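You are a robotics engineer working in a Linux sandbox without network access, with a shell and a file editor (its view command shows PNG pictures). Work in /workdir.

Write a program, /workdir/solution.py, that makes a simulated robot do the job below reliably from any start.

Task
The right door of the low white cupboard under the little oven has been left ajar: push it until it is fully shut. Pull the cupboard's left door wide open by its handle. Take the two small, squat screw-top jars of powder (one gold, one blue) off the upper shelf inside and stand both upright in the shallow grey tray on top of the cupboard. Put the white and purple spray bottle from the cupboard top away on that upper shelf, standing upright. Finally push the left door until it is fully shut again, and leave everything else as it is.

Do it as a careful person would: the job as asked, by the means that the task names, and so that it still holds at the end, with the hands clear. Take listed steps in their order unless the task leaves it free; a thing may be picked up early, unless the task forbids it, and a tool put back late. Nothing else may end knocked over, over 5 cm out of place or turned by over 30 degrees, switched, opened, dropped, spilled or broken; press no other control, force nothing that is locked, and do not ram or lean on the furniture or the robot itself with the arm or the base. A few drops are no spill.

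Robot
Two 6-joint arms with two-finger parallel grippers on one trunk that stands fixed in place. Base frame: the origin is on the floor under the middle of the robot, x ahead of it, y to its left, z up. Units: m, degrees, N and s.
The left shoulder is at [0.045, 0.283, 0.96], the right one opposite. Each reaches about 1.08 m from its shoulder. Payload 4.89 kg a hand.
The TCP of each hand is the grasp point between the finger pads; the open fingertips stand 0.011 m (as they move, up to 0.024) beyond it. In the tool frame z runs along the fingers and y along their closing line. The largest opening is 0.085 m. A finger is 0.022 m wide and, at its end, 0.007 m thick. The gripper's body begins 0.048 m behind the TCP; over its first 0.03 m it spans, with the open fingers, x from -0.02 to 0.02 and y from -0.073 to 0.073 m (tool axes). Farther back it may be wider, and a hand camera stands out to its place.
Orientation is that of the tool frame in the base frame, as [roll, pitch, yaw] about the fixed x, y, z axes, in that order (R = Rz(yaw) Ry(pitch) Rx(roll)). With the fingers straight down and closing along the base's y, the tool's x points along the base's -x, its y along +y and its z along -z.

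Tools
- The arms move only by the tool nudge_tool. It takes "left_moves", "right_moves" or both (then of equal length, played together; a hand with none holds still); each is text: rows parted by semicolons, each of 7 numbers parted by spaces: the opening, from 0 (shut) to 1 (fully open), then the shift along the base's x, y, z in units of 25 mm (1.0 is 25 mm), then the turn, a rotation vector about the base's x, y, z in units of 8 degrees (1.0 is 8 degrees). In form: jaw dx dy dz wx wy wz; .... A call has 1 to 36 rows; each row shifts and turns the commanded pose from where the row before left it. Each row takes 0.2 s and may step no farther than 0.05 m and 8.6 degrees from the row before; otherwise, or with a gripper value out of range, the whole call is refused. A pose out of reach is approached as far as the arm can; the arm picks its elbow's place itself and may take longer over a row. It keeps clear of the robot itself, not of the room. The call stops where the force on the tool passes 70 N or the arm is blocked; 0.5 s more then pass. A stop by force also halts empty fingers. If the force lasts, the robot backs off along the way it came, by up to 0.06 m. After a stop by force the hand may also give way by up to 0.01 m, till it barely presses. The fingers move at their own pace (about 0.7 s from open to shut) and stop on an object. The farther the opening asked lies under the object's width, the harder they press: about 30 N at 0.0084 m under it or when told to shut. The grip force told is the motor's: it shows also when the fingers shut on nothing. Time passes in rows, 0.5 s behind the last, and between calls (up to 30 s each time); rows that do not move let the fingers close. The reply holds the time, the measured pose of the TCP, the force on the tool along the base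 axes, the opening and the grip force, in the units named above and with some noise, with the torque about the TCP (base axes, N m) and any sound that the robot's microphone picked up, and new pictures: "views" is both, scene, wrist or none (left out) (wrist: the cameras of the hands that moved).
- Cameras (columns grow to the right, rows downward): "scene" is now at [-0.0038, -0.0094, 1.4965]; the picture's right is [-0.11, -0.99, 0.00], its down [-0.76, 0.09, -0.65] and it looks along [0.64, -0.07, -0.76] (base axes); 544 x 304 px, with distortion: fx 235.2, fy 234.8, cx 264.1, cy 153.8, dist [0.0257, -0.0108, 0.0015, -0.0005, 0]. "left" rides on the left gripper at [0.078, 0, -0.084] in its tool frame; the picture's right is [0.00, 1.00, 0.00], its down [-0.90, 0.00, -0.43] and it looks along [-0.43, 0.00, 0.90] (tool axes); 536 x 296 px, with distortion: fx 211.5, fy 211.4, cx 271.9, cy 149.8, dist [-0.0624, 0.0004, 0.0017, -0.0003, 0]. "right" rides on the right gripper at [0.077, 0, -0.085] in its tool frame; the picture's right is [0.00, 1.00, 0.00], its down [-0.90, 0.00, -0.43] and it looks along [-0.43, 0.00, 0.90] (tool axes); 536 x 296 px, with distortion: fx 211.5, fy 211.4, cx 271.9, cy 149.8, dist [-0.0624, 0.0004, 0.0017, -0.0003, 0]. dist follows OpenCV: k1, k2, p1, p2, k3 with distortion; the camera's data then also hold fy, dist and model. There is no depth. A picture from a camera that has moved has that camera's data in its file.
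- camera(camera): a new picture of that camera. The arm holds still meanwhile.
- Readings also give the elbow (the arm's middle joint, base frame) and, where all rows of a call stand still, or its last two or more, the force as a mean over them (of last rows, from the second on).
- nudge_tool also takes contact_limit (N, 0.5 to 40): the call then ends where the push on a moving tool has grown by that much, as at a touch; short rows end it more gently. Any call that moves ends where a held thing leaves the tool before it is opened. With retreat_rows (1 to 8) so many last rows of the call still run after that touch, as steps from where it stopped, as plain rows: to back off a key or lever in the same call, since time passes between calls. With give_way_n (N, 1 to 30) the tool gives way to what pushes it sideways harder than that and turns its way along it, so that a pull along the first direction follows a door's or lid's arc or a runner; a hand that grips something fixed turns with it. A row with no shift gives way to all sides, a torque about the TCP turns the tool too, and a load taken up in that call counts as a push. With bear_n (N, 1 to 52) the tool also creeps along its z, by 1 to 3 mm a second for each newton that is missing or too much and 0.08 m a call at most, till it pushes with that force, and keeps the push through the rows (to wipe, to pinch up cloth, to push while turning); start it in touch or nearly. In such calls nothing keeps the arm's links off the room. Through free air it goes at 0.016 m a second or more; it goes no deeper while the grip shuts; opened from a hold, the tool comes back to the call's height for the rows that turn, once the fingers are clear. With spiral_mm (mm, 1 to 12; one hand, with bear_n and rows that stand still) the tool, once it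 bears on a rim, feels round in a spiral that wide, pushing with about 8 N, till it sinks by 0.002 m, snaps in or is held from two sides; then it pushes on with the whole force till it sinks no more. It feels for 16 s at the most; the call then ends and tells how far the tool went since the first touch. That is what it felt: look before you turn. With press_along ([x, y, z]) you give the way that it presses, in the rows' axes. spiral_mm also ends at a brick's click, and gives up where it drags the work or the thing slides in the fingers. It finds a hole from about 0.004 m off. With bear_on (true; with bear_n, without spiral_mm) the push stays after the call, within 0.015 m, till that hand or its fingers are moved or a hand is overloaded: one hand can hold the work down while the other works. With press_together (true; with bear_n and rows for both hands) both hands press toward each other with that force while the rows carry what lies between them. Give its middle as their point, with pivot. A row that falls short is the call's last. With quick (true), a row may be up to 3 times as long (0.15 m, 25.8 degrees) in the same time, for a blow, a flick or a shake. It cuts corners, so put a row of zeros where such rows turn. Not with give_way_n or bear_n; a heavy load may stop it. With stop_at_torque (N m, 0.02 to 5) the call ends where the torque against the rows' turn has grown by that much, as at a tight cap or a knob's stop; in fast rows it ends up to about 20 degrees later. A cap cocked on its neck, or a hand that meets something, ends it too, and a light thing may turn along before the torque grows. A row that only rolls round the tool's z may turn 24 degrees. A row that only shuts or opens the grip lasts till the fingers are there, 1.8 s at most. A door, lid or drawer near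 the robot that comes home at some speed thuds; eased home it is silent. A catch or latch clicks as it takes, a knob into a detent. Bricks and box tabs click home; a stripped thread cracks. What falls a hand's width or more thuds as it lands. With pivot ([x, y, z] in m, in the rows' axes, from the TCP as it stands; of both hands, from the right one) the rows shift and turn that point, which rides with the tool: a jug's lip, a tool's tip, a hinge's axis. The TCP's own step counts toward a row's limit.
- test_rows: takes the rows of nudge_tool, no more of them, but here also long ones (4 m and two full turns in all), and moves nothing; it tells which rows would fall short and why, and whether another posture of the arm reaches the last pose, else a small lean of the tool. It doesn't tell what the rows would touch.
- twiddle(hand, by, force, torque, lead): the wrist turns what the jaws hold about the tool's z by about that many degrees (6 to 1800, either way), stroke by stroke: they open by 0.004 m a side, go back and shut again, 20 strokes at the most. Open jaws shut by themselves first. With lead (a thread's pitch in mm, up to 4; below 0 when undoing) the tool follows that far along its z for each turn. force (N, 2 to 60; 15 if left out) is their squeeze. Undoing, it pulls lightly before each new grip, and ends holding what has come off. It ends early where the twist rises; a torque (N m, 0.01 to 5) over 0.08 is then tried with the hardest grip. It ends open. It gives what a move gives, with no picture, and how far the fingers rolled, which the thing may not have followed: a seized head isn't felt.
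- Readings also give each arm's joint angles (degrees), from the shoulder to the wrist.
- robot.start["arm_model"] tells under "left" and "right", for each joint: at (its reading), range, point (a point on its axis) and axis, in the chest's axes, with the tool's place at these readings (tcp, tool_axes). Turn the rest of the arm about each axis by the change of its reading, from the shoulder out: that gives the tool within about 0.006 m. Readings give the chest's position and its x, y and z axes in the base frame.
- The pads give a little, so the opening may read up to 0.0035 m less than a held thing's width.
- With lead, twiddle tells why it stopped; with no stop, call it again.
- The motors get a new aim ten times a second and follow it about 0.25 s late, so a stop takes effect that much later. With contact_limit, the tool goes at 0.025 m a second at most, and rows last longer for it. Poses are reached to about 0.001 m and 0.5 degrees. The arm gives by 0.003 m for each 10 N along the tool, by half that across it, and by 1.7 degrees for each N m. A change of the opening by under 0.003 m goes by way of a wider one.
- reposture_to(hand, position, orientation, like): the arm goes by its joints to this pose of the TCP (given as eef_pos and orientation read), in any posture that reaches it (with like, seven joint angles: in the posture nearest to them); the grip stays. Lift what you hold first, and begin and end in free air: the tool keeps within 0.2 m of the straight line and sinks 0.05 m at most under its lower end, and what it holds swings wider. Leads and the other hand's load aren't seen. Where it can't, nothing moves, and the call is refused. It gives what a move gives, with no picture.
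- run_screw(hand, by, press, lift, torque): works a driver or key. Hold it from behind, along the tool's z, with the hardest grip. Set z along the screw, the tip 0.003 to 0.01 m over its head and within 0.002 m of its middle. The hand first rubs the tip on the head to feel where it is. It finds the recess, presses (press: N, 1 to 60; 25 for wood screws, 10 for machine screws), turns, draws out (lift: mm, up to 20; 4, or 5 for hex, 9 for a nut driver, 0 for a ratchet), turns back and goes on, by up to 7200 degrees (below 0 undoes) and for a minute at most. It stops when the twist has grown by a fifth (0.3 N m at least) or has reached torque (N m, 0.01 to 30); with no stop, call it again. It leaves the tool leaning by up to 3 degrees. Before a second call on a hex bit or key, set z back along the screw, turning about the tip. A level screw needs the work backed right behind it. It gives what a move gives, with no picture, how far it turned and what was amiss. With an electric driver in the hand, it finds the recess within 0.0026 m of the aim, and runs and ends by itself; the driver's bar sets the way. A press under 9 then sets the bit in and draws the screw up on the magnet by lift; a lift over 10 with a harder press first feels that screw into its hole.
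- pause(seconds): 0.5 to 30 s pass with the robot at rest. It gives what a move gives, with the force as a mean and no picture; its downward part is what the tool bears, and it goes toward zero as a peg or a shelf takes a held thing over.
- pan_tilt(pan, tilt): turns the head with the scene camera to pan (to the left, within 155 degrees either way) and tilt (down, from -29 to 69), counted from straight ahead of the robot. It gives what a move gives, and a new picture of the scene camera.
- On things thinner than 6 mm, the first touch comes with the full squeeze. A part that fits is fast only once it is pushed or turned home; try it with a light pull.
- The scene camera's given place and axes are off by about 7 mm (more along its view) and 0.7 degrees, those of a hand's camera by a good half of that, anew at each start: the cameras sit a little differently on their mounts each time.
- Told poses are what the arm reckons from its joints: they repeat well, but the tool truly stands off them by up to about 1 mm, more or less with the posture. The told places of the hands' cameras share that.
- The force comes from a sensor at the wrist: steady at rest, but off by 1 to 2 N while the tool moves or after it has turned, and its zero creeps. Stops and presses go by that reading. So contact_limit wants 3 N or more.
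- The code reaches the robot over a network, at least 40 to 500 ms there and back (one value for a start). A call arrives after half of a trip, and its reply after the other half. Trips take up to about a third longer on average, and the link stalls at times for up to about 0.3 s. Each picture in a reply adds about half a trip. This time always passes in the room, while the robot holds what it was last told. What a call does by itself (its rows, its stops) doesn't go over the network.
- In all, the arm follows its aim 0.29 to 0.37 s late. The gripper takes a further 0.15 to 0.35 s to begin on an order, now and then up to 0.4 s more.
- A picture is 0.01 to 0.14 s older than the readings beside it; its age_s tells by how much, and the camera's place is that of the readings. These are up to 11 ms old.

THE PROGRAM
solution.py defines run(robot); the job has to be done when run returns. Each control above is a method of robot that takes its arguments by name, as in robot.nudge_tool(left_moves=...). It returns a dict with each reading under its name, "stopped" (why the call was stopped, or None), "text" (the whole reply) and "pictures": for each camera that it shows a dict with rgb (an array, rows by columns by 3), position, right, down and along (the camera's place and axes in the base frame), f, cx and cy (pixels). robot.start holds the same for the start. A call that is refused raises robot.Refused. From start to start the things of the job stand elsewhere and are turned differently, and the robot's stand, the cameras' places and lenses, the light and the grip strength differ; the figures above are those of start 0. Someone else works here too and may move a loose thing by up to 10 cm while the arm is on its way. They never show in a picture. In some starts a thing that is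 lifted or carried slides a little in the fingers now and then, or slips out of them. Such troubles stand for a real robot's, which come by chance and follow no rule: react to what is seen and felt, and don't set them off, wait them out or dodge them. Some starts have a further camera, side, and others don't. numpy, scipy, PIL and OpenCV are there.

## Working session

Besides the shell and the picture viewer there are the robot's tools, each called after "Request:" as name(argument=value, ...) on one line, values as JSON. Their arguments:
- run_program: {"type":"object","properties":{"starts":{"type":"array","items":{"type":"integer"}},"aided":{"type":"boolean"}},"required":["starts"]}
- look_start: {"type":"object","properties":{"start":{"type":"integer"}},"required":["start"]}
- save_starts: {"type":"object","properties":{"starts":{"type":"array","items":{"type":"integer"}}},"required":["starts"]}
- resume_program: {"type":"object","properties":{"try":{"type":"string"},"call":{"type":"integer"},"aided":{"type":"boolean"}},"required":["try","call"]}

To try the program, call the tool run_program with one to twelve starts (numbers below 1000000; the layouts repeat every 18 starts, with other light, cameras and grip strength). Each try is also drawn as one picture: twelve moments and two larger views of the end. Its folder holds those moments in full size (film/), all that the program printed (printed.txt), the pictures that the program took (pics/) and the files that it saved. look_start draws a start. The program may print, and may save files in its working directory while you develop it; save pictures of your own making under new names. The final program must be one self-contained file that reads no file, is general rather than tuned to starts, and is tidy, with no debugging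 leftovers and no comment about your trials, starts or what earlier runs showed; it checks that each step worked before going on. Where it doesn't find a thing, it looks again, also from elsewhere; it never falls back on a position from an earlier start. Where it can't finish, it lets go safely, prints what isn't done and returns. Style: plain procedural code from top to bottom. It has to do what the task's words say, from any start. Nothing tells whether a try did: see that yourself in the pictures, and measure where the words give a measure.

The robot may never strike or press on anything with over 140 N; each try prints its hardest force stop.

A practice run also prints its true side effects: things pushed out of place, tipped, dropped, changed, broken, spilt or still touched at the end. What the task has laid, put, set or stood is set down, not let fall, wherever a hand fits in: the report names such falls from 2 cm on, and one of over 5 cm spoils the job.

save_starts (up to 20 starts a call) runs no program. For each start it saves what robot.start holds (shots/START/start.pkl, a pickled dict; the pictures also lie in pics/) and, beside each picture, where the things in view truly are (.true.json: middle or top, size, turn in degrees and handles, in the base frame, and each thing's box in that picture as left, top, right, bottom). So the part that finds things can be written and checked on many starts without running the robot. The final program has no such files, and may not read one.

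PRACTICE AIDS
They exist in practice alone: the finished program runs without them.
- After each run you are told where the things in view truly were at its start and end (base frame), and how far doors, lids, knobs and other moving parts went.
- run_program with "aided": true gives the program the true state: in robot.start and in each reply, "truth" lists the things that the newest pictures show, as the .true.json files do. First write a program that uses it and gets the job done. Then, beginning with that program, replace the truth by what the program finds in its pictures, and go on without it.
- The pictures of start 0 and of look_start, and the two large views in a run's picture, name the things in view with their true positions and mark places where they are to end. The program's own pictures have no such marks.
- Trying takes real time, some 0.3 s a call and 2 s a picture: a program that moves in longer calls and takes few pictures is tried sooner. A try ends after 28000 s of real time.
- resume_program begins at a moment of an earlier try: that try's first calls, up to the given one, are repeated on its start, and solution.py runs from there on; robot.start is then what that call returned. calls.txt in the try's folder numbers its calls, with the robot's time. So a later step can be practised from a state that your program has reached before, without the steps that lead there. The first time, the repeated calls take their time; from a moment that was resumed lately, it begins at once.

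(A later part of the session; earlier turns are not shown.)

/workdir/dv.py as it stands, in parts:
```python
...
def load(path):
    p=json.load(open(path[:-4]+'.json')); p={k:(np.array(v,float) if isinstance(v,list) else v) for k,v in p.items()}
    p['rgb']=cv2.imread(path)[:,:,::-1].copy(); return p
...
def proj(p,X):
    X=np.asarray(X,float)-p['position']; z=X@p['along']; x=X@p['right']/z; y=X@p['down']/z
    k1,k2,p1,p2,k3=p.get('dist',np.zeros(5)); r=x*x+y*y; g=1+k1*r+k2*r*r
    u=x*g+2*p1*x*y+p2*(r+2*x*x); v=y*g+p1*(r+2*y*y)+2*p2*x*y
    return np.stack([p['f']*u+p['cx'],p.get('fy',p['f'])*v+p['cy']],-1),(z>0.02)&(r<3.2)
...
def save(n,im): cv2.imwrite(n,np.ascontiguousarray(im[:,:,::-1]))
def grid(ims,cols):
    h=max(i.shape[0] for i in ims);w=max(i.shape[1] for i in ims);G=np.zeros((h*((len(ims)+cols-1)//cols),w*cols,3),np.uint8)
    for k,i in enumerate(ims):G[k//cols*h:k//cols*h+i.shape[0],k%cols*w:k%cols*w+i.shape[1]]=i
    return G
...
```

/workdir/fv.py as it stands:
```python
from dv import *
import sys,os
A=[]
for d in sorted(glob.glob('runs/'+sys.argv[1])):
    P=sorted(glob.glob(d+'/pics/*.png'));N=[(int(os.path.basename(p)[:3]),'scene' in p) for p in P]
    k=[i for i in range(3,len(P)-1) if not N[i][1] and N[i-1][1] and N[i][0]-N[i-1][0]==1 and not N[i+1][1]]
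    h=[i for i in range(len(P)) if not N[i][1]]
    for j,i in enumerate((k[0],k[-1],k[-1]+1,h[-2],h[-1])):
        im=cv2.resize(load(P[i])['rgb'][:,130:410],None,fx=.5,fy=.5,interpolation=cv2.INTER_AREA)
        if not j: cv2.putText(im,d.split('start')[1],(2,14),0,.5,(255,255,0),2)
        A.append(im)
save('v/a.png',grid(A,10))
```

```bash
cd /workdir && for s in 3003 3007 3009; do echo "== $s"; ls runs/023_start$s; ls runs/023_start$s/pics | tail -40; cat runs/023_start$s/printed.txt | tail -20; done
```

```text
== 3003
calls.txt
film
film.png
pics
printed.txt
solution.py
087_scene.json
087_scene.png
088_left.json
088_left.png
094_left.json
094_left.png
096_scene.json
096_scene.png
100_left.json
100_left.png
102_left.json
102_left.png
108_scene.json
108_scene.png
109_left.json
109_left.png
111_scene.json
111_scene.png
112_left.json
112_left.png
117_left.json
117_left.png
120_scene.json
120_scene.png
121_scene.json
121_scene.png
124_left.json
124_left.png
126_left.json
126_left.png
131_left.json
131_left.png
134_left.json
134_left.png
140_left.json
140_left.png
142_scene.json
142_scene.png
154_scene.json
154_scene.png
Done.
== 3007
calls.txt
film
film.png
pics
printed.txt
solution.py
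112_scene.json
112_scene.png
113_left.json
113_left.png
119_left.json
119_left.png
121_scene.json
121_scene.png
124_left.json
124_left.png
127_left.json
127_left.png
132_scene.json
132_scene.png
133_left.json
133_left.png
135_scene.json
135_scene.png
136_left.json
136_left.png
141_left.json
141_left.png
144_scene.json
144_scene.png
145_scene.json
145_scene.png
150_left.json
150_left.png
152_left.json
152_left.png
157_left.json
157_left.png
159_left.json
159_left.png
165_left.json
165_left.png
169_scene.json
169_scene.png
179_scene.json
179_scene.png
Done.
== 3009
calls.txt
film
film.png
pics
printed.txt
solution.py
091_right.json
091_right.png
097_right.json
097_right.png
099_scene.json
099_scene.png
103_right.json
103_right.png
105_right.json
105_right.png
111_scene.json
111_scene.png
112_right.json
112_right.png
114_scene.json
114_scene.png
115_right.json
115_right.png
120_right.json
120_right.png
123_scene.json
123_scene.png
124_scene.json
124_scene.png
129_right.json
129_right.png
131_right.json
131_right.png
136_right.json
136_right.png
139_right.json
139_right.png
141_right.json
141_right.png
147_right.json
147_right.png
152_scene.json
152_scene.png
164_scene.json
164_scene.png
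Done.
```

```bash
cd /workdir && python3 fv.py '023*' && cat > /tmp/crop.py <<'E'
import sys; sys.path.insert(0,'/workdir')
from dv import *
A=[]
for s,c in ((3003,[1.051,.241,.83]),(3007,[1.118,.31,.83]),(3009,[1.112,-.326,.83])):
    P=sorted(glob.glob(f'runs/023_start{s}/pics/*scene.png'))
    for f in P[-3:]:
        p=load(f); uv,ok=proj(p,np.array([c])); u,v=uv[0]
        im=cv2.getRectSubPix(p['rgb'],(90,64),(float(u),float(v)))
        im=cv2.resize(im,None,fx=5,fy=5,interpolation=cv2.INTER_CUBIC)
        cv2.putText(im,f"{s} {f.split('/')[-1][:3]}",(2,16),0,.6,(255,255,0),2)
        A.append(im)
save('v/endcrop.png',grid(A,3))
E
python3 /tmp/crop.py; for d in runs/023*; do cmp $d/solution.py solution.py && echo same $d $(cat $d/printed.txt); done
```

```text
same runs/023_start3000 Done.
same runs/023_start3003 Done.
same runs/023_start3004 Done.
same runs/023_start3006 Done.
same runs/023_start3007 Done.
same runs/023_start3008 Done.
same runs/023_start3009 Done.
same runs/023_start3011 Done.
same runs/023_start3014 Done.
same runs/023_start3016 Done.
same runs/023_start3018 Done.
same runs/023_start3036 Done.
```

View /workdir/v/endcrop.png

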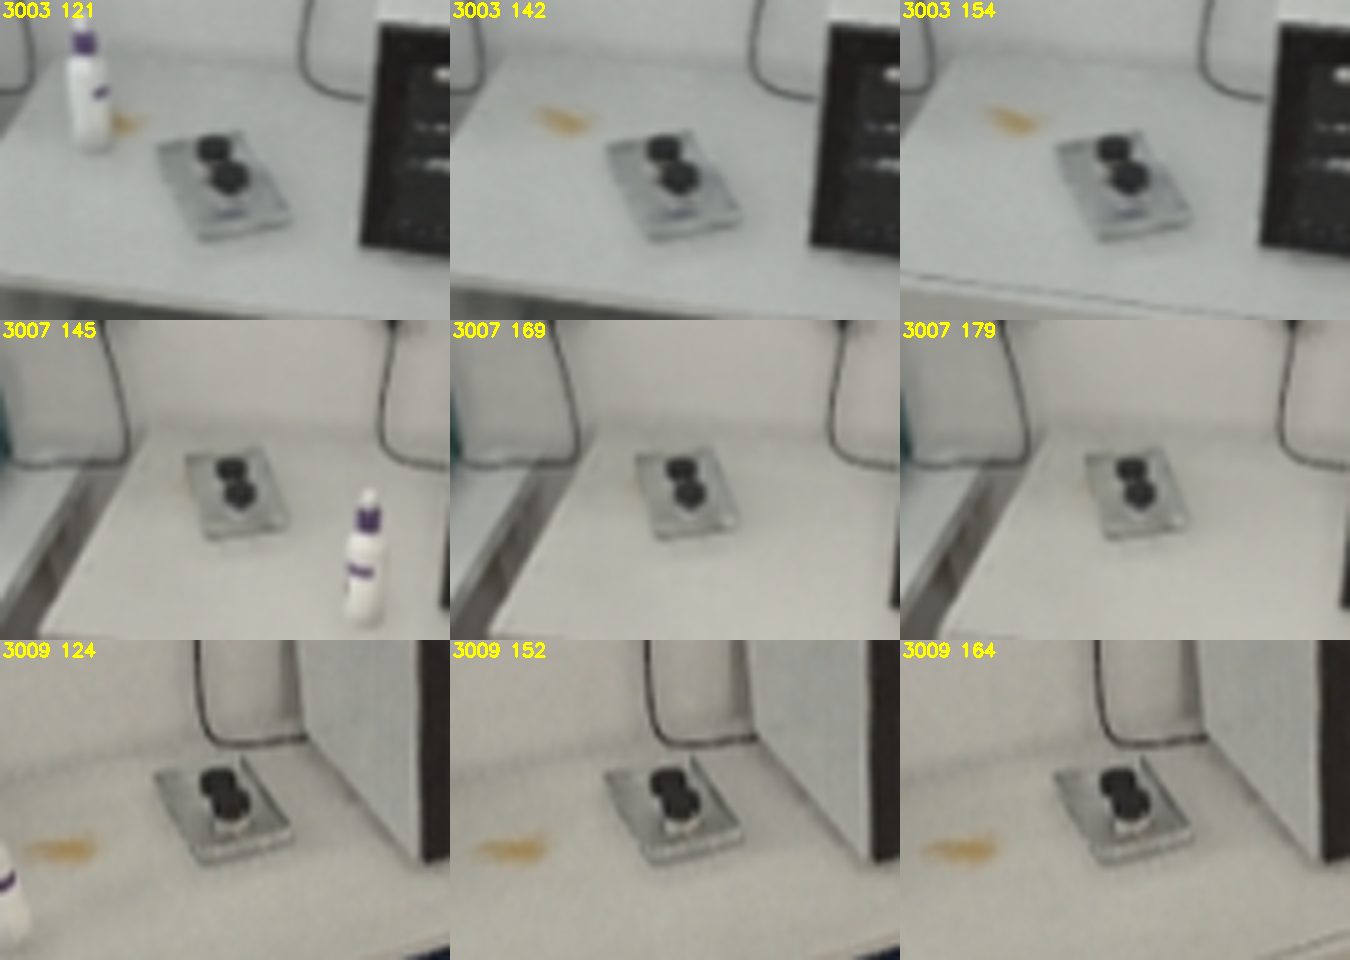

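View /workdir/v/a.png

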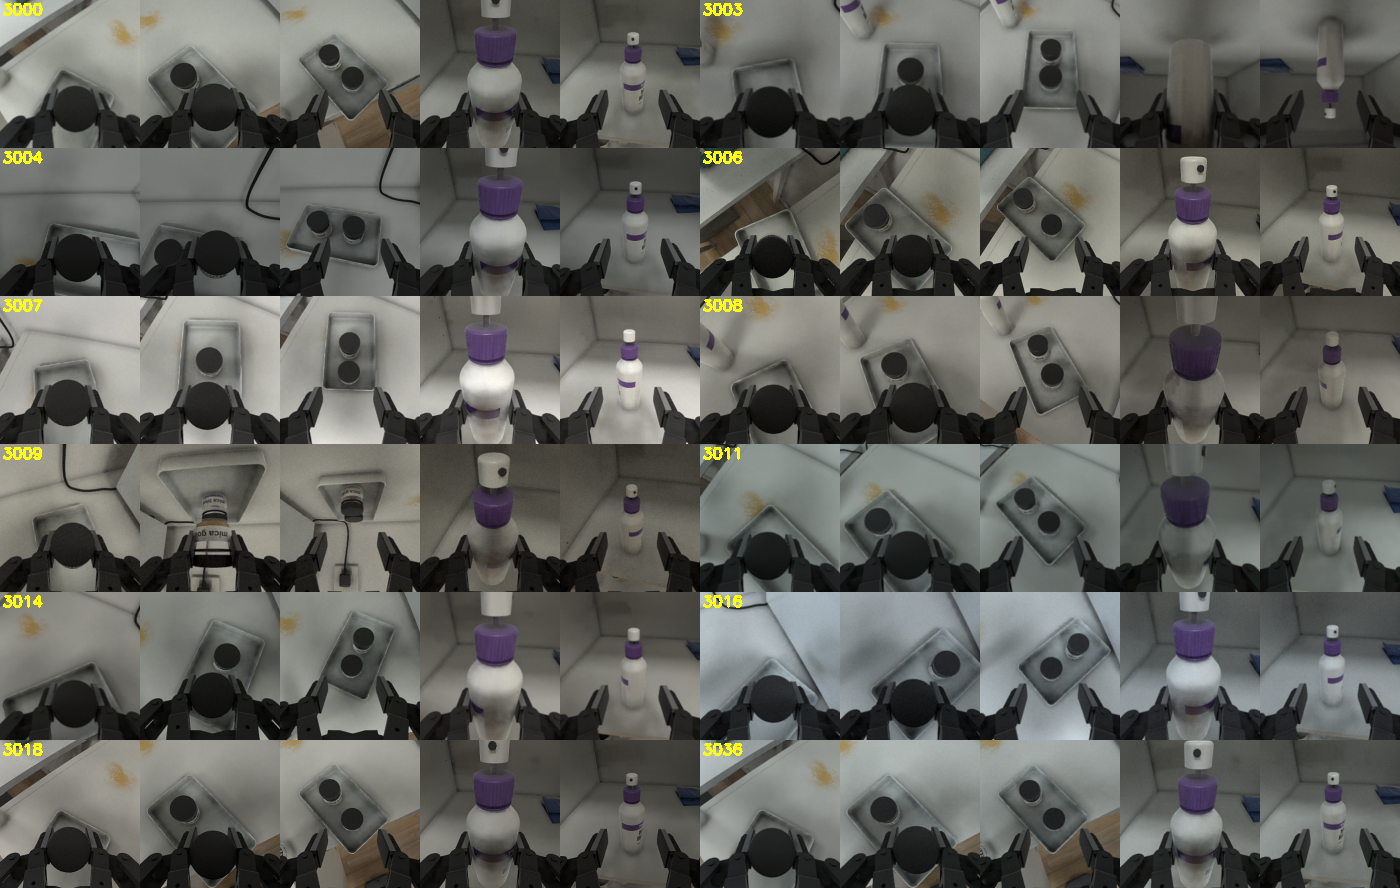

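```bash
cd /workdir && python3 -m py_compile solution.py && grep -nEi "open\(|pickle|truth|imwrite|imread|np\.load|trace|debug|TODO|start [0-9]|trial" solution.py; grep -nE "^(import|from) " solution.py; grep -n "print(" solution.py; tail -60 solution.py
```

```text
8:import cv2
9:import numpy as np
10:from scipy import ndimage
11:from scipy.optimize import least_squares
12:from scipy.spatial.transform import Rotation, Slerp
1461:        print("Trouble:", trouble)
1487:            print("Not done:", "; ".join(name for name, *_ in steps[index:]))
1489:    print("Done.")
        if abs(bottle["foot"][2] - SHELF_Z) < 0.01 and bottle["foot"][0] > 0.05:
            return
        spots = shelf_spots(world)
        grip = plan_grip(world, bottle, spots)
        for short in np.arange(0, 0.032, 0.002):
            if grip is None:
                spots = near_spots(world)
                grip = plan_grip(world, bottle, spots, short=short)
        if grip is None:
            raise Failed("no hand can take the bottle")
        take(world, bottle, grip)
        put_on(world, spots)
    raise Failed("the bottle does not stay on the shelf")


def let_go(world):
    """Empty the hands and take them clear after trouble: what is still held is set down on a free spot."""
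    world["reply"] = world["robot"].pause(seconds=0.5)
    if holding(world):
        put_on(world, np.vstack([near_spots(world), shelf_spots(world)]))
    world["load"], world["grip"] = dict.fromkeys(SIDE, ()), None
    for hand in SIDE:
        set_jaws(world, hand, max(world["jaw"][hand], LOOSE_JAWS))
    if world["rest"]:
        overview(world)


def succeeds(world, step, *arguments):
    try:
        step(world, *arguments)
    except (Failed, ValueError, world["robot"].Refused) as trouble:
        print("Trouble:", trouble)
        return False
    return True


def attempt(world, step, *arguments):
    """Do a step, beginning afresh with empty hands after trouble; tell whether it is done."""
    for _ in range(6):
        if succeeds(world, step, *arguments):
            return True
        if not any(succeeds(world, let_go) for _ in range(3)):
            break
    return False


def run(robot):
    world = {"robot": robot, "reply": robot.start, "rng": np.random.default_rng(0),
             "stand": np.zeros(3), "views": [], "mount": {camera: np.zeros(6) for camera in MOUNT_PLAY},
             "rest": {}, "jaw": dict.fromkeys(SIDE, FULL_OPENING), "load": dict.fromkeys(SIDE, ()), "grip": None,
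             "angle": {}, "items": [], "things": {name: box(limits) for name, limits in FURNITURE.items()}}
    world["things"]["loose stuff"] = box((0.02, 0.45, 0.05, 0.45, TOP_Z, TOP_Z + KINDS["bottle"]["height"]))
    steps = [("find the cupboard", find_cupboard), ("shut the right door", shut_door, "right"),
             ("open the left door", open_left_door), ("stand both jars in the tray", stand_jars_in_tray),
             ("put the bottle on the shelf", stow_bottle), ("shut the left door", shut_door, "left")]
    for index, (_, step, *arguments) in enumerate(steps):
        if not attempt(world, step, *arguments):
            print("Not done:", "; ".join(name for name, *_ in steps[index:]))
            return
    print("Done.")
```

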